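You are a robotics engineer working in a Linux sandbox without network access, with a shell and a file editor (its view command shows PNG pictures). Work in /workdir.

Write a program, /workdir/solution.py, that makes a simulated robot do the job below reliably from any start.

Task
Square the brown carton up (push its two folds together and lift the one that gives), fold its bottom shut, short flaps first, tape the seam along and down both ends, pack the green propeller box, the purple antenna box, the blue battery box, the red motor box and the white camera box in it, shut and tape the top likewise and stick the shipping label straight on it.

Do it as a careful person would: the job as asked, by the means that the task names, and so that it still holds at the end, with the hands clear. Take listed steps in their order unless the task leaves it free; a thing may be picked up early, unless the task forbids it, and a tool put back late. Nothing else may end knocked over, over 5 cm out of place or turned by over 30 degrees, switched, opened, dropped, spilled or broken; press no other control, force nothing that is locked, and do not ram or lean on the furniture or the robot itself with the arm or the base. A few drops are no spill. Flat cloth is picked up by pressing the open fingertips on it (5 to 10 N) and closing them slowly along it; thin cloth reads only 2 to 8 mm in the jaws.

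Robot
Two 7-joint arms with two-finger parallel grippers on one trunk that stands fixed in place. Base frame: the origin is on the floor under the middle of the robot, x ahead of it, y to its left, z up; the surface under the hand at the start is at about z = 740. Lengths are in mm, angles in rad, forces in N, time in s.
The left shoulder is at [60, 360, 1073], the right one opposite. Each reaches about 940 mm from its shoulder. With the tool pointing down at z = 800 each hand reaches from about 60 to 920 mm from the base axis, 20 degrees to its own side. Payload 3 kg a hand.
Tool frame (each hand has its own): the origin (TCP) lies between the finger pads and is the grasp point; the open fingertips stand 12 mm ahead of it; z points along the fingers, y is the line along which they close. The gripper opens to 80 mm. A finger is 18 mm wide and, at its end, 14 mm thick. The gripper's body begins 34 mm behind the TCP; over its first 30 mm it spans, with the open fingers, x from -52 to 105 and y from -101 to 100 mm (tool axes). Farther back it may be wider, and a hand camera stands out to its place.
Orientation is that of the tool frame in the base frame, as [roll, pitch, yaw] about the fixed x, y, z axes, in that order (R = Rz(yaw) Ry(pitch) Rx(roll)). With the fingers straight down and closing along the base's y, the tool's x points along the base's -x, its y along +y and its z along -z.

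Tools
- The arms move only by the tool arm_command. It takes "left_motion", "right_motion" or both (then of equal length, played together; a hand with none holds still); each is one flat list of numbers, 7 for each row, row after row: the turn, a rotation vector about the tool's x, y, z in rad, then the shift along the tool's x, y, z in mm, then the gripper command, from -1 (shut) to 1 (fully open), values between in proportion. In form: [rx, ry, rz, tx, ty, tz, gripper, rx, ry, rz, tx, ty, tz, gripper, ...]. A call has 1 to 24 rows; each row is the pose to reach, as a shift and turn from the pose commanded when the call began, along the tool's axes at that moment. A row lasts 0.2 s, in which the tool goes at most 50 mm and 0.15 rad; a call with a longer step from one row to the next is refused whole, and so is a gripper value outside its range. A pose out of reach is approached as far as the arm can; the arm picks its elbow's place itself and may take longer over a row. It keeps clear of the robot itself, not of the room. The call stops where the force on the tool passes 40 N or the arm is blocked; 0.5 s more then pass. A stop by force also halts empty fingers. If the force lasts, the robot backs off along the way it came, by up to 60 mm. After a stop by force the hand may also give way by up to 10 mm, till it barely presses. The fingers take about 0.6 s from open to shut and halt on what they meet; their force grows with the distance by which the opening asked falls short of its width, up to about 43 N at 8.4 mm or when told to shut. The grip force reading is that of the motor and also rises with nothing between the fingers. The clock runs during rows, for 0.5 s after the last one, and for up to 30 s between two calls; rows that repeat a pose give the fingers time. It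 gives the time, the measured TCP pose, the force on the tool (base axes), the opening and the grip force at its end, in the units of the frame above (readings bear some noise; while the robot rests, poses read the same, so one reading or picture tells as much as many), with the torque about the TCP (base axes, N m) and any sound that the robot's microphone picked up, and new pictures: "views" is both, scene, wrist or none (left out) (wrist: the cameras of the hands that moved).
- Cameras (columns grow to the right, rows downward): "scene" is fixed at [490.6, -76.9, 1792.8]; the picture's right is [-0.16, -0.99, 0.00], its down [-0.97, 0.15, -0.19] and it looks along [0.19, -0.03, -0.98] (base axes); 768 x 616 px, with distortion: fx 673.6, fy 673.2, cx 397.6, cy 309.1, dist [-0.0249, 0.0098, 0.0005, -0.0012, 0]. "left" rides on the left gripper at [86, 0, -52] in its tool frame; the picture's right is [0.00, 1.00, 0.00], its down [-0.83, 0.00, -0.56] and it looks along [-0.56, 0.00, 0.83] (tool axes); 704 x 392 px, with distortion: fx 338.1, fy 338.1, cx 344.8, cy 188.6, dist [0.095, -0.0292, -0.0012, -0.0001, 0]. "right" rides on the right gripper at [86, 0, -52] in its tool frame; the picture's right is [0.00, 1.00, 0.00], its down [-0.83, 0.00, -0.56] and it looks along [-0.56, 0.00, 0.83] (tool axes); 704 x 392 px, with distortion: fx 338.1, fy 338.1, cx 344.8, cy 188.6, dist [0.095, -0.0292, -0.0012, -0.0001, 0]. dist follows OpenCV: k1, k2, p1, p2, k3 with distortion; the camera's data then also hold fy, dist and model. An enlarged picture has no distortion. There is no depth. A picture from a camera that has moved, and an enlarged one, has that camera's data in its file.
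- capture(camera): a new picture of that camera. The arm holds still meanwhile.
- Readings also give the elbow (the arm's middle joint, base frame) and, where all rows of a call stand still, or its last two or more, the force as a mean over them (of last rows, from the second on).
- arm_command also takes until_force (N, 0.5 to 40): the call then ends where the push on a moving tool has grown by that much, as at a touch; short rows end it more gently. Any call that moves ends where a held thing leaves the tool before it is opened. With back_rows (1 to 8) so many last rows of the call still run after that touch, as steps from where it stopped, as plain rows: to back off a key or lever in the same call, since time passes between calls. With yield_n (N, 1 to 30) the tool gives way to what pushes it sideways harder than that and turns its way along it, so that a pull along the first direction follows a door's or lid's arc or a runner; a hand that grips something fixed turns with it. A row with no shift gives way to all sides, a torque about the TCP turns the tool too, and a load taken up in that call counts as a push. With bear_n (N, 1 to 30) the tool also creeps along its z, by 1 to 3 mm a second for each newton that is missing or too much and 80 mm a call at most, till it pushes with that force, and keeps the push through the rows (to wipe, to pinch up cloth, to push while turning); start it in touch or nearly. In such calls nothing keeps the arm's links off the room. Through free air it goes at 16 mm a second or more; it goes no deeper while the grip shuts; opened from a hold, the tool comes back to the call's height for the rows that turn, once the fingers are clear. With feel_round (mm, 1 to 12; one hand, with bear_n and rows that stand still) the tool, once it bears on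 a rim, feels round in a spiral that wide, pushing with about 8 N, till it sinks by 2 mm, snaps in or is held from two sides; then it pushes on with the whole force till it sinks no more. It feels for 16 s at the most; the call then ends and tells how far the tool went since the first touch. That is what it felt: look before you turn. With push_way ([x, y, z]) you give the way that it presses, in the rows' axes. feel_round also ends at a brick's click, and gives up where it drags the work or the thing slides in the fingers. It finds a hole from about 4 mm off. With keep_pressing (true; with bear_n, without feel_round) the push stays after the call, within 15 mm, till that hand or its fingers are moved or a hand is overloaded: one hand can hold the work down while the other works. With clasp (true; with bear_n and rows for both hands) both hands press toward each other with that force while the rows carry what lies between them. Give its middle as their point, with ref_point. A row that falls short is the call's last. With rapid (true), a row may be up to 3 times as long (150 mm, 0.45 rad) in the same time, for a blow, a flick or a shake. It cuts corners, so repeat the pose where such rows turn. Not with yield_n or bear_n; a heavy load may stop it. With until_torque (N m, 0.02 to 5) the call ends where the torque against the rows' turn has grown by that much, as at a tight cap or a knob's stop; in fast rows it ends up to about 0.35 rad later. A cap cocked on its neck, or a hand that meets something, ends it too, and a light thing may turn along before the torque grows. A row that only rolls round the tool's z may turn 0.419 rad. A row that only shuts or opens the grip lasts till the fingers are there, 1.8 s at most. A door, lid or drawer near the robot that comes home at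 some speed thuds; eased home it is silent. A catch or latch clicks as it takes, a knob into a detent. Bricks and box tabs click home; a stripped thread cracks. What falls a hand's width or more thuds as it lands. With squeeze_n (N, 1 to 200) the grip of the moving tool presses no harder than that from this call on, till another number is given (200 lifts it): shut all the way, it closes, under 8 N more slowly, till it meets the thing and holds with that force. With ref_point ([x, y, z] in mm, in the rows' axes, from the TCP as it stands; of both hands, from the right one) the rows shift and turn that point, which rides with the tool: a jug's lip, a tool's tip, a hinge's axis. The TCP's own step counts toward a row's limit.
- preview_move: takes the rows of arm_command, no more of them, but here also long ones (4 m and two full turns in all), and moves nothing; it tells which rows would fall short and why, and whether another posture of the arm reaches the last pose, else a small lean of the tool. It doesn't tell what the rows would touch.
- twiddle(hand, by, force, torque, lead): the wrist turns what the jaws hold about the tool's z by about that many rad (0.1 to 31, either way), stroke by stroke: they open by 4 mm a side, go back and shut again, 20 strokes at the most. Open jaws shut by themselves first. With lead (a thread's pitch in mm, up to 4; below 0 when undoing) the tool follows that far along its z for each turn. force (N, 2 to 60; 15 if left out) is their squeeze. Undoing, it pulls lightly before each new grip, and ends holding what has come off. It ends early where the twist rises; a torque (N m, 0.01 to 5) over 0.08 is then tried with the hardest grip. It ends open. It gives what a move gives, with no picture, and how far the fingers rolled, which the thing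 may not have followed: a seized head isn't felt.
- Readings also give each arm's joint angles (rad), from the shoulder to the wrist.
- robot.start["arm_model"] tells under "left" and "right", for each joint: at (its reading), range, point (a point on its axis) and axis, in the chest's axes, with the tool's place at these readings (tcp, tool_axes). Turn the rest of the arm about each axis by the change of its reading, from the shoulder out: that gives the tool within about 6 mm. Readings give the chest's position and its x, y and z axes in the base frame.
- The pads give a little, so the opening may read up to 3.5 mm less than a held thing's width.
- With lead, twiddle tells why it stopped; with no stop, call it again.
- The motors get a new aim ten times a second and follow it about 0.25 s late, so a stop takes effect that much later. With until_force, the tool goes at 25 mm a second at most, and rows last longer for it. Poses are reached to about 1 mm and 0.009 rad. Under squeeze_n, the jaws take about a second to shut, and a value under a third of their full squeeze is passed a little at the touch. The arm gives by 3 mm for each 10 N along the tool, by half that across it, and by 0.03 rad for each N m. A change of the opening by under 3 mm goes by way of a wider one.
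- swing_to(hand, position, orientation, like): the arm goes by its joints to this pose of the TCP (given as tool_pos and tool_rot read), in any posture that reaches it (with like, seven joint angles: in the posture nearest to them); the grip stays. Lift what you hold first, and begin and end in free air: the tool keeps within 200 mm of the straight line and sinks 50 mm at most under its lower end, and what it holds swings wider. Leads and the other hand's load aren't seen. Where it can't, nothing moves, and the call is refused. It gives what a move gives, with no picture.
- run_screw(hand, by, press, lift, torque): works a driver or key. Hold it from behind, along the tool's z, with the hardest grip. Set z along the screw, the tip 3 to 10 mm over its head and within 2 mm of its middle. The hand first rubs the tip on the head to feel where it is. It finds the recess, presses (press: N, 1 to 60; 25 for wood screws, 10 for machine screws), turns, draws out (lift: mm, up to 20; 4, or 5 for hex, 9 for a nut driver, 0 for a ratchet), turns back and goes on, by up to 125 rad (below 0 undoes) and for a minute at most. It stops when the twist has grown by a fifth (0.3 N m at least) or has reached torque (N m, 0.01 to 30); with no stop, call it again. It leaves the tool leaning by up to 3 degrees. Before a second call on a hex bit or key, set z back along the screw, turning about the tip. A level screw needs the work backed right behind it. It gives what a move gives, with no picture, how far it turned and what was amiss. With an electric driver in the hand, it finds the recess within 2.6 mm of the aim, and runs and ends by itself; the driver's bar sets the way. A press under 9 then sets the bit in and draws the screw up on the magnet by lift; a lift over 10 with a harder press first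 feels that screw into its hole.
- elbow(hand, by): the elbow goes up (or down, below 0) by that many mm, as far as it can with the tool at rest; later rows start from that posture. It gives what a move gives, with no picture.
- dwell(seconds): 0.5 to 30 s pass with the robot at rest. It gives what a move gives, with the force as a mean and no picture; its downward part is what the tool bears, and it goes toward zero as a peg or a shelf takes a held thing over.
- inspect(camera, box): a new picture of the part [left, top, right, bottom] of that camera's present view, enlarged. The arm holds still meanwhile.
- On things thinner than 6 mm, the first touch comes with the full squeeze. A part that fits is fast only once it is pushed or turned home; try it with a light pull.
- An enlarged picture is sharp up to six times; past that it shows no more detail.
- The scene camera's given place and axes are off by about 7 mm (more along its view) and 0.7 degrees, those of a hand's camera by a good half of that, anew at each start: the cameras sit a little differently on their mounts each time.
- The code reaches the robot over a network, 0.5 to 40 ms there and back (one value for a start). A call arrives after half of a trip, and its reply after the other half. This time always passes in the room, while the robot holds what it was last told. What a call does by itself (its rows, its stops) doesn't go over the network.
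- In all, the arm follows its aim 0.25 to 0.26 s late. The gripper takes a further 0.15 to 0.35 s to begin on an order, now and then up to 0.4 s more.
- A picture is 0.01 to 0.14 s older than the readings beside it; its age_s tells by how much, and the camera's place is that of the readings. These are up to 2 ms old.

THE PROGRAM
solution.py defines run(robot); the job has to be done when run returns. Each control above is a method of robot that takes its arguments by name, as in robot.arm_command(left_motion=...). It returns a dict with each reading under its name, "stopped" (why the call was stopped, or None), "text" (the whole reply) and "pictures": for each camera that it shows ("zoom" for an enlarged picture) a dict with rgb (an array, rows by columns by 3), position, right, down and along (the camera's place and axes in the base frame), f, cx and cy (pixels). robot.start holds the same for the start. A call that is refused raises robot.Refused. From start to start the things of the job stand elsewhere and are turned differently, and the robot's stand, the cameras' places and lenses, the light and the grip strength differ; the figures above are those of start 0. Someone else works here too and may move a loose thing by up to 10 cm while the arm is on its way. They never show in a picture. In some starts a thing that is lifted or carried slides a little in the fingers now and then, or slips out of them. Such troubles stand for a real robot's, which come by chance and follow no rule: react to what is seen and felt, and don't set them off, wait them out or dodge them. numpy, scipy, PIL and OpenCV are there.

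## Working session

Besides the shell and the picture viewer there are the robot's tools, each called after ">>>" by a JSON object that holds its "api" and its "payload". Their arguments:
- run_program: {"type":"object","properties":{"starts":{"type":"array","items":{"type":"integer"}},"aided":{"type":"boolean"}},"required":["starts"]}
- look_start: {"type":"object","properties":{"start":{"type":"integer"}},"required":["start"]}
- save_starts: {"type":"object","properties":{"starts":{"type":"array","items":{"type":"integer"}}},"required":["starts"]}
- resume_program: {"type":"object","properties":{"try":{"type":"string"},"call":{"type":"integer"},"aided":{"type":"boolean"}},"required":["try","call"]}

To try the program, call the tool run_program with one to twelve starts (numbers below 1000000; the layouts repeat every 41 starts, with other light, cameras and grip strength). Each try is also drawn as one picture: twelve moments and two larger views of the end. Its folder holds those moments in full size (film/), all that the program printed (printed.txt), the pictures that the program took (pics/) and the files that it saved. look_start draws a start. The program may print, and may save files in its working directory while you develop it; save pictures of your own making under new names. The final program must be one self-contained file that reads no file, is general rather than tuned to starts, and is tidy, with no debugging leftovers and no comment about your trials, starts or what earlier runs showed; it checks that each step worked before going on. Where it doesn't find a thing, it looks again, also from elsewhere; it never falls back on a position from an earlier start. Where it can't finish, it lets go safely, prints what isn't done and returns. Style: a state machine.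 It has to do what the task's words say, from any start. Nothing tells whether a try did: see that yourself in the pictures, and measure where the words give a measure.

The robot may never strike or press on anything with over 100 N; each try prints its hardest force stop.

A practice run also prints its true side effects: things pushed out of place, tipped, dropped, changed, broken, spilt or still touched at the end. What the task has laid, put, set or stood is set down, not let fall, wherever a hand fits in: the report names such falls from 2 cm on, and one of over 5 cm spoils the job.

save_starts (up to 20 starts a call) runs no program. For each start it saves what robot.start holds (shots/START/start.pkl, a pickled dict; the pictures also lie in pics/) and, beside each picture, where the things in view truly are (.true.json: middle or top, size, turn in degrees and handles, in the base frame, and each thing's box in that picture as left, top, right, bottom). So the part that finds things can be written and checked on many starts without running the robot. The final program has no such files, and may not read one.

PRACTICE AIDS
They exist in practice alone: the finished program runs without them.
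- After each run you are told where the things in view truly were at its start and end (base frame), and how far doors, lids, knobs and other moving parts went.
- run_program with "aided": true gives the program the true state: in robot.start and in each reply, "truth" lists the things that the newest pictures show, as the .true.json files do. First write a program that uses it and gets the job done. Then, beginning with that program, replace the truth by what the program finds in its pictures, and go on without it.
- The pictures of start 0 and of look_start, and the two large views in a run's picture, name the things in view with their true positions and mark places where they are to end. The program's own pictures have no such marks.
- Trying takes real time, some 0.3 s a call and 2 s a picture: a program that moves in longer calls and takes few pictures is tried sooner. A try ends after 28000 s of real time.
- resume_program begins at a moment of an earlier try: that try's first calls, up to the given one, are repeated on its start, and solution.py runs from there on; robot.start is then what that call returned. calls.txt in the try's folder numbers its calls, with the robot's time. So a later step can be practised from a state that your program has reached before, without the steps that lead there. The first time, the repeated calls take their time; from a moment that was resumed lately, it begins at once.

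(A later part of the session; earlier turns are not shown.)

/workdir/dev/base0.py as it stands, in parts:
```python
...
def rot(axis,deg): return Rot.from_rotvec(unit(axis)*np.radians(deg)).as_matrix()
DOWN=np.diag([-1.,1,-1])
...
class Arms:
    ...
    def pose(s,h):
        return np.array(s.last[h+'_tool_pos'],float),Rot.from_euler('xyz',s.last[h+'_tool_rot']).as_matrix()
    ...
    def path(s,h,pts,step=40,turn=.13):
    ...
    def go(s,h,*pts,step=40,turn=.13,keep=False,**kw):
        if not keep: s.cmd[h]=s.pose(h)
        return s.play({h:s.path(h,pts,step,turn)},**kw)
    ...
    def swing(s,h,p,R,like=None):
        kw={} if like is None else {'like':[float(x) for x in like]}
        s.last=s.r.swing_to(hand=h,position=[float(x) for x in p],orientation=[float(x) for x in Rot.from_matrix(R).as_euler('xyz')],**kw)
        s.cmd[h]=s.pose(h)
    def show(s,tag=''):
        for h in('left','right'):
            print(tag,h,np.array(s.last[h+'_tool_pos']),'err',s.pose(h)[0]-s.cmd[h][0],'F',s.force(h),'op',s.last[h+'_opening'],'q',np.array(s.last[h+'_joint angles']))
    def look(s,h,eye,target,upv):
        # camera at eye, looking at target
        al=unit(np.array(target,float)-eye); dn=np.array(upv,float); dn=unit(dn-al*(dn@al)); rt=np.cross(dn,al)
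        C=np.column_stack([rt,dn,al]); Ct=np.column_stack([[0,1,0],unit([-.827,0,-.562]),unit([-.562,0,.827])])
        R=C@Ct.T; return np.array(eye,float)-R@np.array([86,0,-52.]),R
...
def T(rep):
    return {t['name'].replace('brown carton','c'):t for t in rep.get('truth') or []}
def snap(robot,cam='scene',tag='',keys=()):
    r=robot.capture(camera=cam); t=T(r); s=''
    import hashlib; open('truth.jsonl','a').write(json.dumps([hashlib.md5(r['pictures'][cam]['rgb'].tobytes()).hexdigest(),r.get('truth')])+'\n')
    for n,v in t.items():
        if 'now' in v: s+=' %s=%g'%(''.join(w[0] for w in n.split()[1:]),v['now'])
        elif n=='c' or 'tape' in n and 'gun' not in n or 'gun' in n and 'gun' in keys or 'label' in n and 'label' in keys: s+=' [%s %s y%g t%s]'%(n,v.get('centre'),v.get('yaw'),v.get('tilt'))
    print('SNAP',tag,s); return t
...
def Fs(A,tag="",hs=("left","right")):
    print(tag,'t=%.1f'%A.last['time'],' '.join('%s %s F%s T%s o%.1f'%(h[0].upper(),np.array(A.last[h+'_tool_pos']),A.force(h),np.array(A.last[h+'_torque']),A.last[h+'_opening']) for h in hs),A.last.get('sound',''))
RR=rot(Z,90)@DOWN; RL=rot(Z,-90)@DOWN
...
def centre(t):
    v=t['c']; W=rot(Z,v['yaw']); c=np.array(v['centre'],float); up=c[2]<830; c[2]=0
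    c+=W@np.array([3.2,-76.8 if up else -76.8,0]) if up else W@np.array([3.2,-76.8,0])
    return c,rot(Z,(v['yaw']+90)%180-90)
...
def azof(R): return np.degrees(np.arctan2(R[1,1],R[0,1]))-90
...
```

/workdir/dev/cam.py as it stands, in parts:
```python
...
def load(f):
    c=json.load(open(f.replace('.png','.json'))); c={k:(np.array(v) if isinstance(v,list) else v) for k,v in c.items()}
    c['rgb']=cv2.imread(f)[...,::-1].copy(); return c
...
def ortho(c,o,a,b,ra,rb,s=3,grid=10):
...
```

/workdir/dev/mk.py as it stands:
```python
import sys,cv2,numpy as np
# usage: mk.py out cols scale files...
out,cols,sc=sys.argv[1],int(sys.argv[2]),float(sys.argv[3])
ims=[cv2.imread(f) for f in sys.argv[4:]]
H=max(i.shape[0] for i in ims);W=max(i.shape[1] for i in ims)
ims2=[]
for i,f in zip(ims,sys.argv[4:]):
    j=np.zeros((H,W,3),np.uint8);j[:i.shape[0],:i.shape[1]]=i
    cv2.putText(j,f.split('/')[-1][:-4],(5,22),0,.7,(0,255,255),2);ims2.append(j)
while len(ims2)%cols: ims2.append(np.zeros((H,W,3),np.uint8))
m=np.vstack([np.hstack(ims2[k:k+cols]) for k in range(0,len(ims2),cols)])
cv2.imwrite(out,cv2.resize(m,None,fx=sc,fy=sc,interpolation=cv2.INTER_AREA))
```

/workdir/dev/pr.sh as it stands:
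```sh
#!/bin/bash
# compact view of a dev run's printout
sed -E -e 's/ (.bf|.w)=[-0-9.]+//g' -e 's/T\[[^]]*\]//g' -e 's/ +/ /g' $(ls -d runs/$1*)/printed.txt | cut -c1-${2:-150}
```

>>> {"api": "resume_program", "payload": {"try": "runs/038_start21", "call": 411, "aided": true}}

```text
start 21: the program ran to its end; ended at 666 s after 27 calls; force stops 0; side effects: order gun is still touched; green propeller box was let fall 2 cm into its place; red motor box was let fall 2 cm into its place; picture: runs/041_start21/film.png
truly, at the start (base frame, mm): brown carton middle [638.0, -160.0, 742.0], turned -90.0 degrees; green propeller box middle [617.0, 77.0, 752.0], turned 122.0 degrees; brown carton inside top [593.0, -160.0, 818.0], turned -90.0 degrees; purple antenna box middle [625.0, 169.0, 753.0], turned 80.0 degrees; blue battery box middle [382.0, 27.0, 756.0], turned -137.0 degrees; red motor box middle [518.0, 18.0, 757.0], turned -85.0 degrees; white camera box middle [620.0, -10.0, 756.0], turned -17.0 degrees; shipping label middle [775.0, 52.0, 815.0], turned -67.0 degrees; brown carton back wall middle [639.0, -310.0, 751.0], turned to 178.0 degrees (shut 90.0, open 0.0); brown carton back bottom flap middle [550.0, -310.0, 751.0], turned to 0.0 degrees (shut 90.0, open 0.0); brown carton back top flap middle [728.0, -309.0, 751.0], turned to 0.0 degrees (shut 90.0, open 0.0); folded orange t-shirt middle [635.0, 353.0, 792.0], turned -90.0 degrees; brown carton front bottom flap middle [549.0, -160.0, 742.0], turned to 0.0 degrees (shut 90.0, open 0.0); brown carton left wall middle [638.0, -130.0, 748.0], turned to 2.0 degrees (shut 90.0, open 0.0); red tape gun middle [625.0, -505.0, 769.0], turned 19.0 degrees; brown carton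 left bottom flap middle [553.0, -130.0, 748.0], turned to 0.0 degrees (shut 90.0, open 0.0)
truly, at the end (base frame, mm): brown carton middle [581.0, -126.0, 792.0], turned 7.0 degrees; shipping label middle [775.0, 52.0, 815.0], turned -67.0 degrees; red tape gun middle [749.0, -383.0, 1133.0], turned -178.0 degrees; brown carton front top flap middle [586.0, -164.0, 843.0], turned to 90.0 degrees (shut 90.0, open 0.0); brown carton left top flap middle [525.0, -209.0, 839.0], turned to 89.7 degrees (shut 90.0, open 0.0); brown carton left wall middle [488.0, -216.0, 792.0], turned to 87.6 degrees (shut 90.0, open 0.0); brown carton right top flap middle [662.0, -195.0, 839.0], turned to 89.7 degrees (shut 90.0, open 0.0); brown carton back top flap middle [601.0, -240.0, 843.0], turned to 90.0 degrees (shut 90.0, open 0.0); brown carton right wall middle [699.0, -189.0, 792.0], turned to 87.6 degrees (shut 90.0, open 0.0); brown carton back wall middle [606.0, -278.0, 792.0], turned to 92.4 degrees (shut 90.0, open 0.0); label feeder middle [805.0, 65.0, 777.0], turned -67.0 degrees; folded orange t-shirt middle [635.0, 352.0, 792.0], turned -90.0 degrees; folded orange t-shirt middle [636.0, 348.0, 771.0], turned -89.0 degrees; carton leaflet middle [913.0, -243.0, 873.0], turned -88.0 degrees; folded orange t-shirt middle [635.0, 354.0, 750.0], turned -91.0 degrees
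truly, parts that move: brown carton back wall turns from 90 (shut) to 0 (open) degrees: 178 at the start, 92.4 to 178 on the way, 92.4 at the end; brown carton back bottom flap turns from 90 (shut) to 0 (open) degrees: 0 at the start, 0 to 0 on the way, 0 at the end; brown carton back top flap turns from 90 (shut) to 0 (open) degrees: 0 at the start, 0 to 90.3 on the way, 90 at the end; brown carton front bottom flap turns from 90 (shut) to 0 (open) degrees: 0 at the start, 0 to 0 on the way, 0 at the end; brown carton left wall turns from 90 (shut) to 0 (open) degrees: 2 at the start, 2 to 87.6 on the way, 87.6 at the end; brown carton left bottom flap turns from 90 (shut) to 0 (open) degrees: 0 at the start, 0 to 0 on the way, 0 at the end; brown carton left top flap turns from 90 (shut) to 0 (open) degrees: 89.7 at the start, 89.7 to 90 on the way, 89.7 at the end; brown carton front top flap turns from 90 (shut) to 0 (open) degrees: 90 at the start, 90 to 90.3 on the way, 90 at the end
SNAP   [c [581.0, -126.0, 792.0] y7 t90] ltf=89.7 lw=87.6 ftf=90 btf=89.8 bw=92.4 rtf=89.7 rw=87.6
[ 593.54 -201.84    0.  ]
[-100   18    2] t 624.4 roller -99.7 16.7 N 0.2 up 0.5 o 22.1 g 30.1 
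[-100   17    2] t 625.7 roller -100.0 17.3 N -0.2 up 0.8 o 22.1 g 29.8 
[ 0.1  0.9 -3.6]
[1] t 628.1 roller -100.0 13.7 N 0.3 up 0.0 o 22.1 g 29.7 
time: 628.1
left_tool_pos: [515.4, -212.0, 857.0]
left_tool_rot: [-3.14, -0.004, -3.0]
left_contact_force: [-0.8, 2.8, 12.8]
left_mean force: [-0.75, 2.89, 12.62]
left_torque: [0.18, -0.02, 0.0]
left_opening: 79.9
left_grasp_force: 0.1
left_joint angles: [0.63, 0.855, 0.36, 1.391, -0.328, 0.955, 1.206]
left_elbow: [278.1, 166.4, 1223.1]
right_tool_pos: [732.5, -185.3, 1049.4]
right_tool_rot: [-1.773, -1.536, 0.326]
right_contact_force: [-0.2, 0.7, -3.6]
right_mean force: [0.01, -0.01, -4.09]
right_torque: [-0.03, 0.03, -0.01]
right_opening: 22.1
right_grasp_force: 29.7
right_joint angles: [-0.
[1] t 630.4 roller -99.5 12.8 N 0.5 up -0.2 o 22.1 g 29.6 
[1] t 632.8 roller -99.4 12.7 N -0.2 up 2.0 o 22.1 g 29.7 
[1] t 635.1 roller -83.8 12.6 N -1.0 up 1.1 o 22.1 g 30.0 
[2] t 637.5 roller -83.6 12.6 N 0.1 up 1.8 o 22.1 g 29.7 
[2] t 639.8 roller -67.7 12.6 N 0.5 up 2.0 o 22.1 g 30.0 
[3] t 642.2 roller -67.7 12.6 N 0.7 up 2.8 o 22.1 g 29.3 
[3] t 644.5 roller -51.1 12.5 N -0.0 up 2.9 o 22.1 g 29.5 
[4] t 646.9 roller -51.1 12.3 N -0.1 up 6.1 o 22.1 g 29.7 
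[4] t 649.2 roller -35.3 12.3 N 0.1 up 6.5 o 22.1 g 29.9 
[5] t 651.6 roller -35.5 12.3 N -1.0 up 6.9 o 22.1 g 29.2 
[5] t 654.0 roller -19.5 12.2 N -1.6 up 6.5 o 22.1 g 30.1 
[6] t 656.3 roller -19.5 12.2 N -0.4 up 8.0 o 22.1 g 30.6 
[6] t 658.7 roller -4.0 12.2 N -1.7 up 10.1 o 22.1 g 30.2 
[-100  150    2] t 661.9 roller -99.2 148.0 N -0.1 up -0.7 o 22.1 g 29.7
```

```bash
cd /workdir; ls runs/041_start21/pics/*.png; python3 - <<'EOF'
import sys; sys.path.insert(0,'dev')
from cam import *
import glob
f=sorted(glob.glob('runs/041_start21/pics/*scene.png'))[-1]
c=load(f); a=np.radians(7)
im=ortho(c,[593.5,-201.8,845],[-np.cos(a),-np.sin(a),0],[np.sin(a),-np.cos(a),0],(-140,140),(-100,100),3,10)
cv2.imwrite('dev/v2.png',im)
EOF
python3 dev/mk.py dev/v.png 2 1 dev/v2.png $(ls runs/041_start21/pics/*right.png | tail -1)
```

```text
runs/041_start21/pics/471_scene.png
runs/041_start21/pics/478_right.png
runs/041_start21/pics/481_right.png
runs/041_start21/pics/484_right.png
runs/041_start21/pics/487_right.png
runs/041_start21/pics/490_right.png
runs/041_start21/pics/494_right.png
runs/041_start21/pics/498_scene.png
```

View /workdir/dev/v.png

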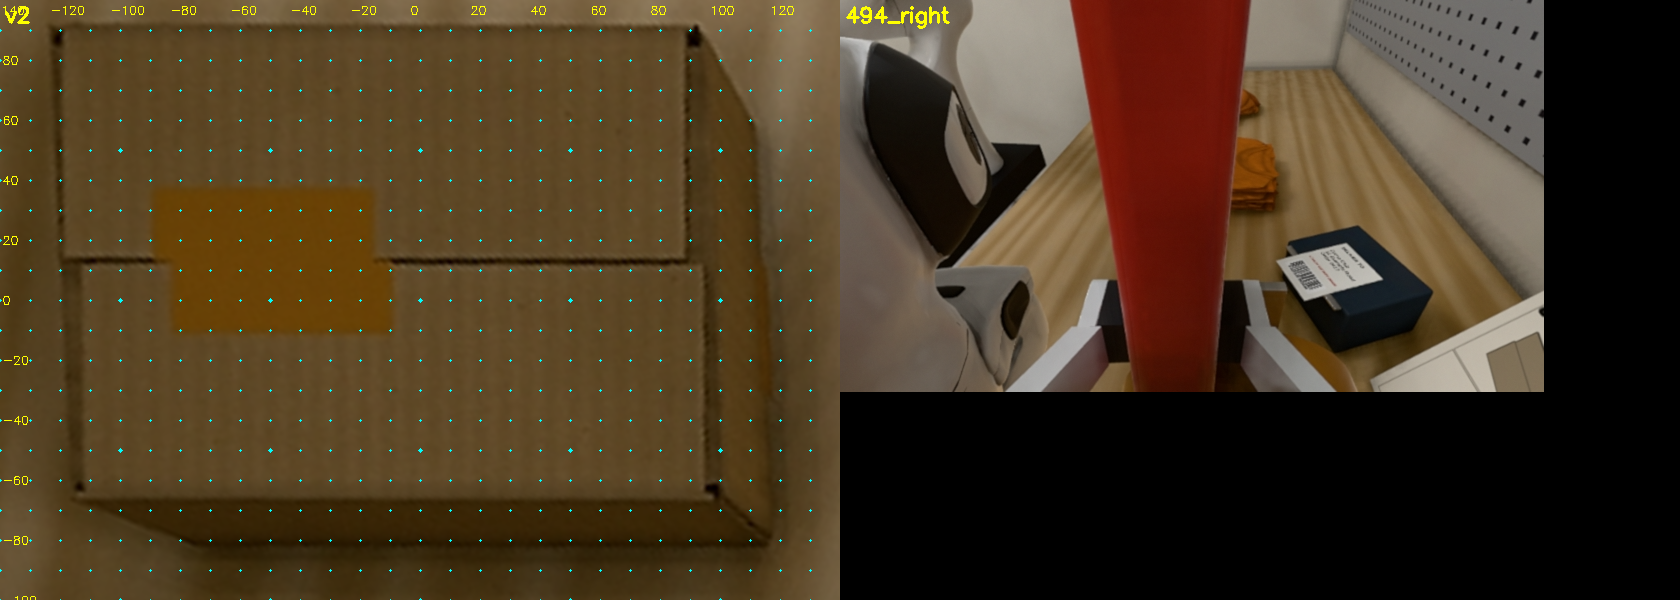

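```bash
cd /workdir; grep -ih -o "sound[^.]*" runs/*/printed.txt | sort | uniq -c | head; cat > dev/e23.py <<'EOF'
def lab(t): print('   ',[{k:w for k,w in v.items() if k not in('box','name')} for n,v in t.items() if 'label' in n])
def run(robot):
    A=Arms(robot); print([k for k in robot.start])
    c,W=centre(snap(robot)); print(c); az=azof(W@DOWN)
    L=np.array([775,52,815.]); la=23; u=rot(Z,la)@X; b=35
    R=rot(Z,la)@rot(Y,b-90)@RL; zt=R[:,2]
    g=L-u*35-zt*12
    A.swing('right',*A.look('right',L+rot(Z,la)@[-60,-170,120],L-u*30,-Z))
    A.swing('left',g-zt*80+Z*60,R,like=[.2,.3,0,2.,0,1.7,-.6]); A.show()
    def S(tag):
        Fs(A,tag,['left']); lab(snap(robot,'left')); robot.capture(camera='right')
    A.go('left',(g-zt*50,R,34)); S('pre')
    A.go('left',(g-zt*20,R,34),(g,R,34),step=8); S('in')
    A.go('left',*[(g,R,0)]*5,keep=True,squeeze_n=200); S('pinch')
    for k,z in ((0,15),(-5,35),(5,70),(20,120)):
        A.go('left',(g-u*k+Z*z,R),keep=True,step=6); S('pull')
    snap(robot)
EOF
cat dev/base0.py dev/e23.py > solution.py
```

```text
(no output)
```

>>> {"api": "resume_program", "payload": {"try": "runs/038_start21", "call": 452, "aided": true}}

```text
start 21: the program ran to its end; ended at 720 s after 25 calls; force stops 4, the hardest at 54 N; side effects: none; picture: runs/042_start21/film.png
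truly, at the start (base frame, mm): brown carton middle [638.0, -160.0, 742.0], turned -90.0 degrees; green propeller box middle [617.0, 77.0, 752.0], turned 122.0 degrees; brown carton inside top [593.0, -160.0, 818.0], turned -90.0 degrees; purple antenna box middle [625.0, 169.0, 753.0], turned 80.0 degrees; blue battery box middle [382.0, 27.0, 756.0], turned -137.0 degrees; red motor box middle [518.0, 18.0, 757.0], turned -85.0 degrees; white camera box middle [620.0, -10.0, 756.0], turned -17.0 degrees; shipping label middle [775.0, 52.0, 815.0], turned -67.0 degrees; brown carton back wall middle [639.0, -310.0, 751.0], turned to 178.0 degrees (shut 90.0, open 0.0); brown carton back bottom flap middle [550.0, -310.0, 751.0], turned to 0.0 degrees (shut 90.0, open 0.0); brown carton back top flap middle [728.0, -309.0, 751.0], turned to 0.0 degrees (shut 90.0, open 0.0); folded orange t-shirt middle [635.0, 353.0, 792.0], turned -90.0 degrees; brown carton front bottom flap middle [549.0, -160.0, 742.0], turned to 0.0 degrees (shut 90.0, open 0.0); brown carton left wall middle [638.0, -130.0, 748.0], turned to 2.0 degrees (shut 90.0, open 0.0); red tape gun middle [625.0, -505.0, 769.0], turned 19.0 degrees; brown carton left bottom flap middle [553.0, -130.0, 748.0], turned to 0.0 degrees (shut 90.0, open 0.0)
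truly, at the end (base frame, mm): brown carton middle [519.0, -67.0, 792.0], turned 37.0 degrees; shipping label middle [775.0, 52.0, 815.0], turned -67.0 degrees; brown carton right wall middle [653.0, -63.0, 792.0], turned to 87.6 degrees (shut 90.0, open 0.0); brown carton right top flap middle [623.0, -87.0, 839.0], turned to 89.9 degrees (shut 90.0, open 0.0); label feeder middle [805.0, 65.0, 777.0], turned -67.0 degrees; brown carton back top flap middle [593.0, -156.0, 843.0], turned to 90.1 degrees (shut 90.0, open 0.0); brown carton back wall middle [616.0, -186.0, 792.0], turned to 92.4 degrees (shut 90.0, open 0.0); carton leaflet middle [937.0, -232.0, 873.0], turned -91.0 degrees; brown carton front top flap middle [542.0, -97.0, 843.0], turned to 90.2 degrees (shut 90.0, open 0.0); brown carton left top flap middle [511.0, -166.0, 839.0], turned to 89.9 degrees (shut 90.0, open 0.0); brown carton left wall middle [482.0, -190.0, 792.0], turned to 87.6 degrees (shut 90.0, open 0.0); folded orange t-shirt middle [635.0, 352.0, 792.0], turned -90.0 degrees; folded orange t-shirt middle [636.0, 348.0, 771.0], turned -89.0 degrees; folded orange t-shirt middle [635.0, 354.0, 750.0], turned -91.0 degrees; red tape gun middle [626.0, -506.0, 769.0], turned 19.0 degrees
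truly, parts that move: brown carton back wall turns from 90 (shut) to 0 (open) degrees: 178 at the start, 92.4 to 178 on the way, 92.4 at the end; brown carton back bottom flap turns from 90 (shut) to 0 (open) degrees: 0 at the start, 0 to 90 on the way, 90 at the end; brown carton back top flap turns from 90 (shut) to 0 (open) degrees: 0 at the start, 0 to 90.2 on the way, 90.1 at the end; brown carton front bottom flap turns from 90 (shut) to 0 (open) degrees: 0 at the start, 0 to 0 on the way, 0 at the end; brown carton left wall turns from 90 (shut) to 0 (open) degrees: 2 at the start, 2 to 87.6 on the way, 87.6 at the end; brown carton left bottom flap turns from 90 (shut) to 0 (open) degrees: 0 at the start, 0 to 0 on the way, 0 at the end; brown carton front top flap turns from 90 (shut) to 0 (open) degrees: 90.3 at the start, 90.2 to 90.3 on the way, 90.2 at the end; brown carton right top flap turns from 90 (shut) to 0 (open) degrees: 90 at the start, 89.9 to 90 on the way, 89.9 at the end
.3] T[ 0.07 -0.13 -0.04] o7.3 
SNAP   [c [519.0, -66.0, 792.0] y36 t90] rw=87.6 rtf=89.9 btf=90.1 bw=92.4 ftf=90.3 ltf=89.9 lw=87.6
    [{'centre': [775.0, 52.0, 815.0], 'size': [62.0, 100.0, 0.0], 'yaw': -67.0, 'tilt': 0, 'foot_top_z': [814.0, 816.0]}, {'centre': [805.0, 65.0, 777.0], 'size': [120.0, 118.0, 75.0], 'yaw': -67.0, 'tilt': 0, 'foot_top_z': [740.0, 815.0]}]
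STOP stopped in row 6 (left hand): the force on the tool passed its limit at 48 
pull t=713.8 L [715.6  20.7 887. ] F[-0.6 -1.9 -0.9] T[ 0.12 -0.12  0.11] o13.9 
SNAP   [c [522.0, -65.0, 792.0] y36 t90] rw=87.6 rtf=89.9 btf=90.1 bw=92.4 ftf=90.3 ltf=89.9 lw=87.6
    [{'centre': [775.0, 52.0, 815.0], 'size': [62.0, 100.0, 0.0], 'yaw': -67.0, 'tilt': 0, 'foot_top_z': [814.0, 816.0]}, {'centre': [805.0, 65.0, 777.0], 'size': [120.0, 118.0, 75.0], 'yaw': -67.0, 'tilt': 0, 'foot_top_z': [740.0, 815.0]}]
SHORT left 12 [ 0.93  0.84 -0.52  1.63 -1.08  0.45  0.43] time: 715.8 left_tool_pos: [741.5, 38.6, 868.5] left_tool_rot: [2.216, 0.01, 1.974] left_contact_force: [1.2, 2.2, 15.7] left_torque: [-0.86, 2.04, -0.27] left_opening: 0.0 left_grasp_force: 0.0 left_
pull t=715.8 L [741.5  38.6 868.5] F[ 1.2  2.2 15.7] T[-0.86  2.04 -0.27] o0.0 
SNAP   [c [522.0, -65.0, 792.0] y36 t90] rw=87.6 rtf=89.9 btf=90.1 bw=92.4 ftf=90.3 ltf=89.9 lw=87.6
    [{'centre': [775.0, 52.0, 815.0], 'size': [62.0, 100.0, 0.0], 'yaw': -67.0, 'tilt': 0, 'foot_top_z': [814.0, 816.0]}, {'centre': [805.0, 65.0, 777.0], 'size': [120.0, 118.0, 75.0], 'yaw': -67.0, 'tilt': 0, 'foot_top_z': [740.0, 815.0]}]
pull t=717.9 L [730.   35.1 894.1] F[-0.5 -0.6  0.6] T[-0.02  0.02 -0.01] o0.0 
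SNAP   [c [519.0, -67.0, 792.0] y37 t90] rw=87.6 rtf=89.9 btf=90.1 bw=92.4 ftf=90.2 ltf=89.9 lw=87.6
    [{'centre': [775.0, 52.0, 815.0], 'size': [62.0, 100.0, 0.0], 'yaw': -67.0, 'tilt': 0, 'foot_top_z': [814.0, 816.0]}, {'centre': [805.0, 65.0, 777.0], 'size': [120.0, 118.0, 75.0], 'yaw': -67.0, 'tilt': 0, 'foot_top_z': [740.0, 815.0]}]
pull t=720.3 L [713.9  28.9 943.7] F[-0.6  0.1  0.5] T[0.05 0.01 0.02] o0.0 
SNAP   [c [519.0, -67.0, 792.0] y37 t90] rw=87.6 rtf=89.9 btf=90.1 bw=92.4 ftf=90.2 ltf=89.9 lw=87.6
    [{'centre': [775.0, 52.0, 815.0], 'size': [62.0, 100.0, 0.0], 'yaw': -67.0, 'tilt': 0, 'foot_top_z': [814.0, 816.0]}, {'centre': [805.0, 65.0, 777.0], 'size': [120.0, 118.0, 75.0], 'yaw': -67.0, 'tilt': 0, 'foot_top_z': [740.0, 815.0]}]
SNAP   [c [519.0, -67.0, 792.0] y37 t90] rw=87.6 rtf=89.9 btf=90.1 bw=92.4 ftf=90.2 ltf=89.9 lw=87.6
```

View /workdir/runs/042_start21/film.png

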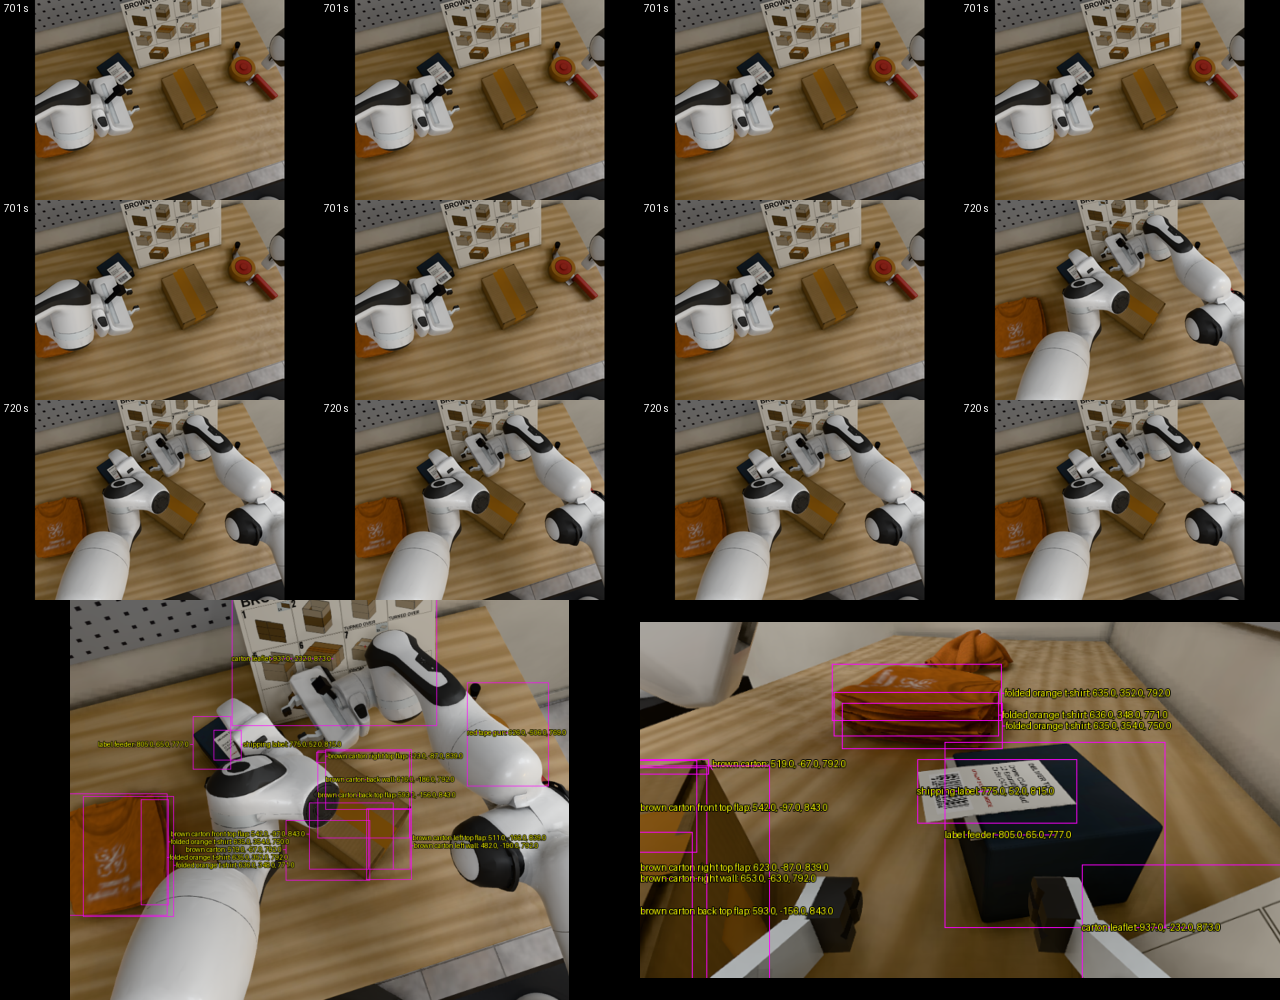

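```bash
cd /workdir; dev/pr.sh 042 260 | grep -v centre | head -20; cat dev/kin.py; python3 -c "
import pickle
s=pickle.load(open('shots/21/start.pkl','rb'))
print(s.keys()); print(s['arm_model']); print(s['text'][:1500]); print({k:(v if k!='rgb' else 0) for k,v in s['pictures']['scene'].items()})"
```

```text
['stopped', 'text', 'time', 'left_tool_pos', 'left_tool_rot', 'left_contact_force', 'left_torque', 'left_opening', 'left_grasp_force', 'left_joint angles', 'left_elbow', 'right_tool_pos', 'right_tool_rot', 'right_contact_force', 'right_torque', 'right_opening'
SNAP [c [581.0, -126.0, 792.0] y8 t90] ftf=90.3 rtf=90 ltf=90 btf=90.2
[ 594.86 -201.61 0. ]
 left [673.9 9.7 927.6] err [0. 0. 0.] F [ 0. -0.8 -1.5] op 50.6 q [ 1.11 0.62 -0.56 1.83 -1.13 0.58 0.48]
 right [774.7 -78.3 848.3] err [-0.5 -0.6 -1. ] F [-0.1 1.1 -0.2] op 60.1 q [0.03 1.43 0.17 0.72 1.33 1.62 1. ]
STOP stopped in row 3 (left hand): the force on the tool passed its limit at 40 
pre t=709.2 L [681.5 10.8 902.2] F[0.2 0.7 1.2] o50.4 
SNAP [c [515.0, -72.0, 792.0] y37 t90] rtf=89.9 ftf=90.3 btf=90.1 ltf=89.9
STOP stopped in row 6 (left hand): the force on the tool passed its limit at 46 
in t=710.9 L [690.2 10.2 891.1] F[-1. -0.4 1.6] o34.3 
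SNAP [c [516.0, -71.0, 792.0] y38 t90] rtf=89.9 ftf=90.3 btf=90.1 ltf=89.9
STOP stopped in row 3 (left hand): the force on the tool passed its limit at 54 
pinch t=712.0 L [702.6 16. 890. ] F[-2.2 -1.1 -2.3] o7.3 
SNAP [c [519.0, -66.0, 792.0] y36 t90] rtf=89.9 btf=90.1 ftf=90.3 ltf=89.9
STOP stopped in row 6 (left hand): the force on the tool passed its limit at 48 
pull t=713.8 L [715.6 20.7 887. ] F[-0.6 -1.9 -0.9] o13.9 
SNAP [c [522.0, -65.0, 792.0] y36 t90] rtf=89.9 btf=90.1 ftf=90.3 ltf=89.9
SHORT left 12 [ 0.93 0.84 -0.52 1.63 -1.08 0.45 0.43] time: 715.8 left_tool_pos: [741.5, 38.6, 868.5] left_tool_rot: [2.216, 0.01, 1.974] left_contact_force: [1.2, 2.2, 15.7] left_torque: [-0.86, 2.04, -0.27] left_opening: 0.0 left_grasp_force: 0.0 left_
pull t=715.8 L [741.5 38.6 868.5] F[ 1.2 2.2 15.7] o0.0 
SNAP [c [522.0, -65.0, 792.0] y36 t90] rtf=89.9 btf=90.1 ftf=90.3 ltf=89.9
import numpy as np,pickle
exec(open('/workdir/dev/base0.py').read())
M=pickle.load(open('/workdir/shots/0/start.pkl','rb'))['arm_model']
def rod(a,t):
    K=np.array([[0,-a[2],a[1]],[a[2],0,-a[0]],[-a[1],a[0],0]]); return np.eye(3)+np.sin(t)*K+(1-np.cos(t))*K@K
class K:
    def __init__(s,h):
        m=M[h]; s.at=np.array(m['at']); s.rng=np.array(m['range']); s.pt=np.array(m['point'])+[0,0,1073]; s.ax=np.array([unit(a) for a in m['axis']]); s.tcp=np.array(m['tcp'])+[0,0,1073]; s.R=np.array(m['tool_axes']).T
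        s.mid=s.rng.mean(1); s.half=np.diff(s.rng)[:,0]/2
    def fk(s,q):
        R=np.eye(3);t=np.zeros(3);P=[];A=[]
        for i in range(7):
            P.append(R@s.pt[i]+t);A.append(R@s.ax[i]); r=rod(s.ax[i],q[i]-s.at[i]); t=t+R@(s.pt[i]-r@s.pt[i]); R=R@r
        return R@s.tcp+t,R@s.R,np.array(P),np.array(A)
    def ik(s,p,R,q,n=40,null=.05):
        q=np.array(q,float)
        for k in range(n):
            t,Q,P,A=s.fk(q); e=np.r_[(p-t)/300,Rot.from_matrix(R@Q.T).as_rotvec()]
            J=np.vstack([np.cross(A,t-P).T/300,A.T]); Ji=J.T@np.linalg.inv(J@J.T+1e-3*np.eye(6))
            u=(q-s.mid)/s.half; g=-null*(u**7*3+u*.1)
            d=Ji@e+(np.eye(7)-Ji@J)@g*(k<n-3); d*=min(1,.3/np.abs(d).max())
            q=np.clip(q+d,s.rng[:,0],s.rng[:,1])
        t,Q,P,A=s.fk(q); return q,np.linalg.norm(p-t)+100*np.linalg.norm(Rot.from_matrix(R@Q.T).as_rotvec())
    def margin(s,q): return np.minimum(q-s.rng[:,0],s.rng[:,1]-q).min()
    def plan(s,poses,tries=25,top=3,seed=0):
        rg=np.random.default_rng(seed); res=[]
        for k in range(tries):
            q=s.at if k==0 else s.mid+s.half*rg.uniform(-.7,.7,7)
            q,e=s.ik(*poses[0][:2],q,60)
            if e>1: continue
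            Qs=[q]
            for w in poses[1:]:
                q,e=s.ik(*w[:2],q,10,.03)
                if e>3: break
                Qs.append(q)
            else:
                el=min(s.fk(q)[2][3][2] for q in Qs)
                if el>950: res.append((min(s.margin(q) for q in Qs),el,min(s.fk(q)[2][4][2] for q in Qs),Qs))
        res.sort(key=lambda r:-r[0]); out=[]
        for r in res:
            if all(np.abs(r[3][0]-o[3][0]).max()>.6 for o in out): out.append(r)
        for r in out[:top]: print('  margin %.2f elbowz %d wristz %d'%r[:3],r[3][0],'->',r[3][len(r[3])//2],'->',r[3][-1])
        if not out: print('  none')
        return out
KK={h:K(h) for h in('left','right')}
dict_keys(['stopped', 'text', 'time', 'left_tool_pos', 'left_tool_rot', 'left_contact_force', 'left_torque', 'left_opening', 'left_grasp_force', 'left_joint angles', 'left_elbow', 'right_tool_pos', 'right_tool_rot', 'right_contact_force', 'right_torque', 'right_opening', 'right_grasp_force', 'right_joint angles', 'right_elbow', 'chest position', 'chest axes', 'pictures', 'arm_model'])
{'left': {'at': [0.30805, -0.01449, 0.08535, 2.09754, 0.0014, 1.05837, 0.39322], 'range': [[-2.86234, 2.86234], [-1.72788, 1.72788], [-2.86234, 2.86234], [0.10472, 3.03687], [-2.86234, 2.86234], [-0.57596, 3.12414], [-3.64774, 2.07694]], 'point': [[60.0, 360.0, 0.0], [60.0, 360.0, 0.0], [55.6, 361.4, 316.0], [131.8, 329.8, 317.2], [478.4, 186.1, 200.8], [478.4, 186.1, 200.8], [559.7, 152.4, 93.8]], 'axis': [[0.0, 0.0, -1.0], [0.3032, 0.9529, 0.0], [0.0138, -0.0044, -0.9999], [0.3834, 0.9236, 0.0012], [-0.8052, 0.3336, 0.4902], [0.3828, 0.9239, 0.0001], [-0.0001, 0.0, 1.0]], 'slides': [False, False, False, False, False, False, False], 'tcp': [559.7, 152.4, -6.2], 'tool_axes': [[-1.0, -0.0004, -0.0001], [-0.0004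, 1.0, 0.0], [0.0001, 0.0, -1.0]]}, 'right': {'at': [0.0829, 0.02182, 0.03368, 2.06315, -0.00087, 1.05662, 0.11676], 'range': [[-2.86234, 2.86234], [-1.72788, 1.72788], [-2.86234, 2.86234], [0.10472, 3.03687], [-2.86234, 2.86234], [-0.57596, 3.12414], [-3.64774, 2.07694]], 'point': [[60.0, -360.0, 0.0], [60.0, -360.0, 0.0], [66.9, -359.4, 315.9], [148.8, -349.8, 314.1], [521.1, -306.1, 197.1], [521.1, -306.1, 197.1], [608.5, -295.8, 90.1]], 'axis': [[0.0, 0.0, 1.0], [-0.0829, 0.9966, 0.0], [0.0217, 0.0018, 0.9998], [-0.1164, 0.9932, 0.0007], [0.8647, 0.1017, -0.4919], [-0.1168, 0.9932, 0.0], [0.0, 0.0, -1.0]], 'slides': [False, False, False, False, False, False, False], 'tcp': [608.6, -295.8, -9.9], 'tool_axes': [[-1.0, -0.0004, 0.0], [-0.0004, 1.0, 0.0], [0.0, 0.0, -1.0]]}}
time: 0.0
left_tool_pos: [559.5, 152.6, 1066.8]
left_tool_rot: [3.141, 0.0, 3.141]
left_contact_force: [-0.4, 1.1, 0.5]
left_torque: [-0.02, -0.01, 0.03]
left_opening: 80.0
left_grasp_force: 0.1
left_joint angles: [0.307, -0.014, 0.086, 2.098, 0.002, 1.058, 0.393]
left_elbow: [132.5, 331.3, 1392.2]
right_tool_pos: [608.7, -295.5, 1063.1]
right_tool_rot: [3.141, 0.0, 3.142]
right_contact_force: [-0.7, -0.2, 0.0]
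right_torque: [0.01, 0.03, -0.01]
right_opening: 80.1
right_grasp_force: 0.1
right_joint angles: [0.084, 0.023, 0.033, 2.063, -0.002, 1.056, 0.117]
right_elbow: [148.8, -347.3, 1388.1]
chest position: [0.1, 0.0, 1073.2]
chest axes: [[1.0, 0.0004, 0.0], [-0.0004, 1.0, 0.0], [0.0, 0.0, 1.0]]
{'position': array([ 304. ,  -15.3, 1693.1]), 'right': array([-0.2903, -0.9569,  0.    ]), 'down': array([-0.8978,  0.2724, -0.3461]), 'along': array([ 0.3312, -0.1005, -0.9382]), 'f': 689.3, 'cx': 397.6, 'cy': 309.1, 'fy': 688.9, 'dist': array([-0.0249,  0.0098,  0.0005, -0.0012,  0.    ]), 'model': 'radial', 'age_s': 0.109, 'rgb': 0}
```

```bash
cd /workdir; cat > dev/e23.py <<'EOF'
def lab(t): print('   ',[{k:w for k,w in v.items() if k not in('box','name','size')} for n,v in t.items() if 'label' in n and 'feeder' not in n])
def run(robot):
    A=Arms(robot); A.show()
    L=np.array([775,52,815.]); la=23; u=rot(Z,la)@X; b=35
    R=rot(Z,la)@rot(Y,b-90)@RL; zt=R[:,2]
    g=L-u*35-zt*12
    A.go('right',(np.r_[A.pose('right')[0][:2],1080],None))
    A.go('right',([700,-250,1080],rot(X,25)@RR,80)); A.go('right',([770,-130,900],rot(X,25)@RR))
    A.go('left',(np.r_[A.pose('left')[0][:2],1080],None))
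    A.swing('left',np.r_[g[:2],1060]-u*60,R,like=[.2,.3,0,2.,0,1.7,-.6]); A.show()
    def S(tag):
        Fs(A,tag,['left']); lab(T(robot.capture(camera='left'))); robot.capture(camera='right')
    A.go('left',(g-zt*50+Z*50,R,34)); A.go('left',(g-zt*50,R,34)); S('pre')
    A.go('left',(g-zt*20,R,34),(g,R,34),step=8); S('in')
    A.go('left',*[(g,R,0)]*5,keep=True,squeeze_n=200); S('pinch')
    for k,z in ((0,15),(-5,35),(5,70),(20,120)):
        A.go('left',(g-u*k+Z*z,R),keep=True,step=6); S('pull')
    robot.capture(camera='scene')
EOF
cat dev/base0.py dev/e23.py > solution.py
```

```text
(no output)
```

>>> {"api": "resume_program", "payload": {"try": "runs/038_start21", "call": 452, "aided": true}}

```text
start 21: the program ran to its end; ended at 726 s after 28 calls; force stops 0; side effects: order label is still touched; green propeller box was let fall 2 cm into its place; red motor box was let fall 2 cm into its place; picture: runs/043_start21/film.png
truly, at the start (base frame, mm): brown carton middle [638.0, -160.0, 742.0], turned -90.0 degrees; green propeller box middle [617.0, 77.0, 752.0], turned 122.0 degrees; brown carton inside top [593.0, -160.0, 818.0], turned -90.0 degrees; purple antenna box middle [625.0, 169.0, 753.0], turned 80.0 degrees; blue battery box middle [382.0, 27.0, 756.0], turned -137.0 degrees; red motor box middle [518.0, 18.0, 757.0], turned -85.0 degrees; white camera box middle [620.0, -10.0, 756.0], turned -17.0 degrees; shipping label middle [775.0, 52.0, 815.0], turned -67.0 degrees; brown carton back wall middle [639.0, -310.0, 751.0], turned to 178.0 degrees (shut 90.0, open 0.0); brown carton back bottom flap middle [550.0, -310.0, 751.0], turned to 0.0 degrees (shut 90.0, open 0.0); brown carton back top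 flap middle [728.0, -309.0, 751.0], turned to 0.0 degrees (shut 90.0, open 0.0); folded orange t-shirt middle [635.0, 353.0, 792.0], turned -90.0 degrees; brown carton front bottom flap middle [549.0, -160.0, 742.0], turned to 0.0 degrees (shut 90.0, open 0.0); brown carton left wall middle [638.0, -130.0, 748.0], turned to 2.0 degrees (shut 90.0, open 0.0); red tape gun middle [625.0, -505.0, 769.0], turned 19.0 degrees; brown carton left bottom flap middle [553.0, -130.0, 748.0], turned to 0.0 degrees (shut 90.0, open 0.0)
truly, at the end (base frame, mm): brown carton middle [581.0, -126.0, 792.0], turned 8.0 degrees; shipping label middle [748.0, 39.0, 911.0], turned -67.0 degrees; brown carton right top flap middle [662.0, -194.0, 839.0], turned to 90.0 degrees (shut 90.0, open 0.0); brown carton right wall middle [700.0, -188.0, 792.0], turned to 87.6 degrees (shut 90.0, open 0.0); carton leaflet middle [913.0, -243.0, 873.0], turned -88.0 degrees; brown carton front top flap middle [586.0, -164.0, 843.0], turned to 90.3 degrees (shut 90.0, open 0.0); label feeder middle [805.0, 65.0, 777.0], turned -67.0 degrees; brown carton back top flap middle [602.0, -240.0, 843.0], turned to 90.2 degrees (shut 90.0, open 0.0); brown carton back wall middle [607.0, -277.0, 792.0], turned to 92.4 degrees (shut 90.0, open 0.0); brown carton left top flap middle [526.0, -209.0, 839.0], turned to 90.0 degrees (shut 90.0, open 0.0); brown carton left wall middle [488.0, -216.0, 792.0], turned to 87.6 degrees (shut 90.0, open 0.0); folded orange t-shirt middle [635.0, 352.0, 792.0], turned -90.0 degrees; folded orange t-shirt middle [636.0, 348.0, 771.0], turned -89.0 degrees; folded orange t-shirt middle [635.0, 354.0, 750.0], turned -91.0 degrees; red tape gun middle [626.0, -506.0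, 769.0], turned 19.0 degrees
truly, parts that move: brown carton back wall turns from 90 (shut) to 0 (open) degrees: 178 at the start, 92.4 to 178 on the way, 92.4 at the end; brown carton back bottom flap turns from 90 (shut) to 0 (open) degrees: 0 at the start, 0 to 90 on the way, 90 at the end; brown carton back top flap turns from 90 (shut) to 0 (open) degrees: 0 at the start, 0 to 90.2 on the way, 90.2 at the end; brown carton front bottom flap turns from 90 (shut) to 0 (open) degrees: 0 at the start, 0 to 0 on the way, 0 at the end; brown carton left wall turns from 90 (shut) to 0 (open) degrees: 2 at the start, 2 to 87.6 on the way, 87.6 at the end; brown carton left bottom flap turns from 90 (shut) to 0 (open) degrees: 0 at the start, 0 to 0 on the way, 0 at the end; brown carton front top flap turns from 90 (shut) to 0 (open) degrees: 90.3 at the start, 90.3 to 90.3 on the way, 90.3 at the end; brown carton right top flap turns from 90 (shut) to 0 (open) degrees: 90 at the start, 90 to 90 on the way, 90 at the end
 left [575.3  18.9 980.7] err [0. 0. 0.] F [-0.3 -0.7  0.1] op 50.6 q [-0.71  0.64  1.26  2.2   1.26  0.41  0.86]
 right [ 582.8 -534.2  965.5] err [0. 0. 0.] F [-0.4  0.  -1.1] op 60.1 q [-0.59  0.15  0.27  2.17 -0.06  0.84 -0.61]
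 left [ 678.7   11.1 1060. ] err [0. 0. 0.] F [ 0.2  0.5 -0.3] op 50.6 q [ 1.14  0.41 -0.58  1.82 -1.02  0.7   0.21]
 right [ 768.3 -132.2  899.6] err [-1.7 -2.2 -0.4] F [-0.5  0.3 -0.2] op 79.9 q [-0.13  0.82  0.48  1.45  0.12  0.85 -1.45]
pre t=715.0 L [696.4  19.3 848.3] F[-1.   0.1 -0.5] T[0.03 0.02 0.01] o34.4 
    [{'centre': [775.0, 52.0, 815.0], 'yaw': -67.0, 'tilt': 0, 'foot_top_z': [814.0, 816.0]}]
in t=717.1 L [732.8  35.7 822.9] F[-0.5 -0.5 -0.1] T[-0.02  0.03  0.  ] o34.4 
    [{'centre': [775.0, 52.0, 815.0], 'yaw': -67.0, 'tilt': 0, 'foot_top_z': [814.0, 816.0]}]
pinch t=719.1 L [734.4  35.6 831.9] F[-0.8  2.2 15.6] T[ 0.02 -0.44 -0.09] o0.5 
    [{'centre': [779.0, 52.0, 827.0], 'yaw': -67.0, 'tilt': 0, 'foot_top_z': [815.0, 840.0]}]
pull t=720.3 L [733.4  34.9 839.4] F[ 0.2 -0.1 -0.3] T[-0.01 -0.01 -0.02] o0.2 
    [{'centre': [777.0, 51.0, 830.0], 'yaw': -67.0, 'tilt': 11, 'foot_top_z': [815.0, 845.0]}]
pull t=721.7 L [738.5  36.2 858.4] F[0. 0. 0.] T[ 0.01 -0.02 -0.02] o0.2 
    [{'centre': [779.0, 52.0, 839.0], 'yaw': -67.0, 'tilt': 26, 'foot_top_z': [815.0, 862.0]}]
pull t=723.8 L [727.5  33.2 891.9] F[-0.5  0.2 -0.3] T[-0.03 -0.03  0.  ] o0.2 
    [{'centre': [761.0, 46.0, 861.0], 'yaw': -67.0, 'tilt': 43, 'foot_top_z': [827.0, 895.0]}]
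pull t=726.2 L [713.5  26.3 942. ] F[-0.9 -1.1 -1.1] T[0.01 0.01 0.01] o0.2 
    [{'centre': [747.0, 39.0, 911.0], 'yaw': -67.0, 'tilt': 43, 'foot_top_z': [877.0, 945.0]}]
```

```bash
cd /workdir; python3 dev/mk.py dev/v.png 3 0.9 $(ls runs/043_start21/pics/*left.png | sed -n '1,3p') $(ls runs/043_start21/pics/*right.png | sed -n '1,3p') $(ls runs/043_start21/pics/*left.png | sed -n '5,7p') $(ls runs/043_start21/pics/*right.png | sed -n '5,7p'); tail -4 runs/043_start21/calls.txt
```

```text
477 726.2 s arm_command
478 726.2 s capture
479 726.3 s capture
480 726.3 s capture
```

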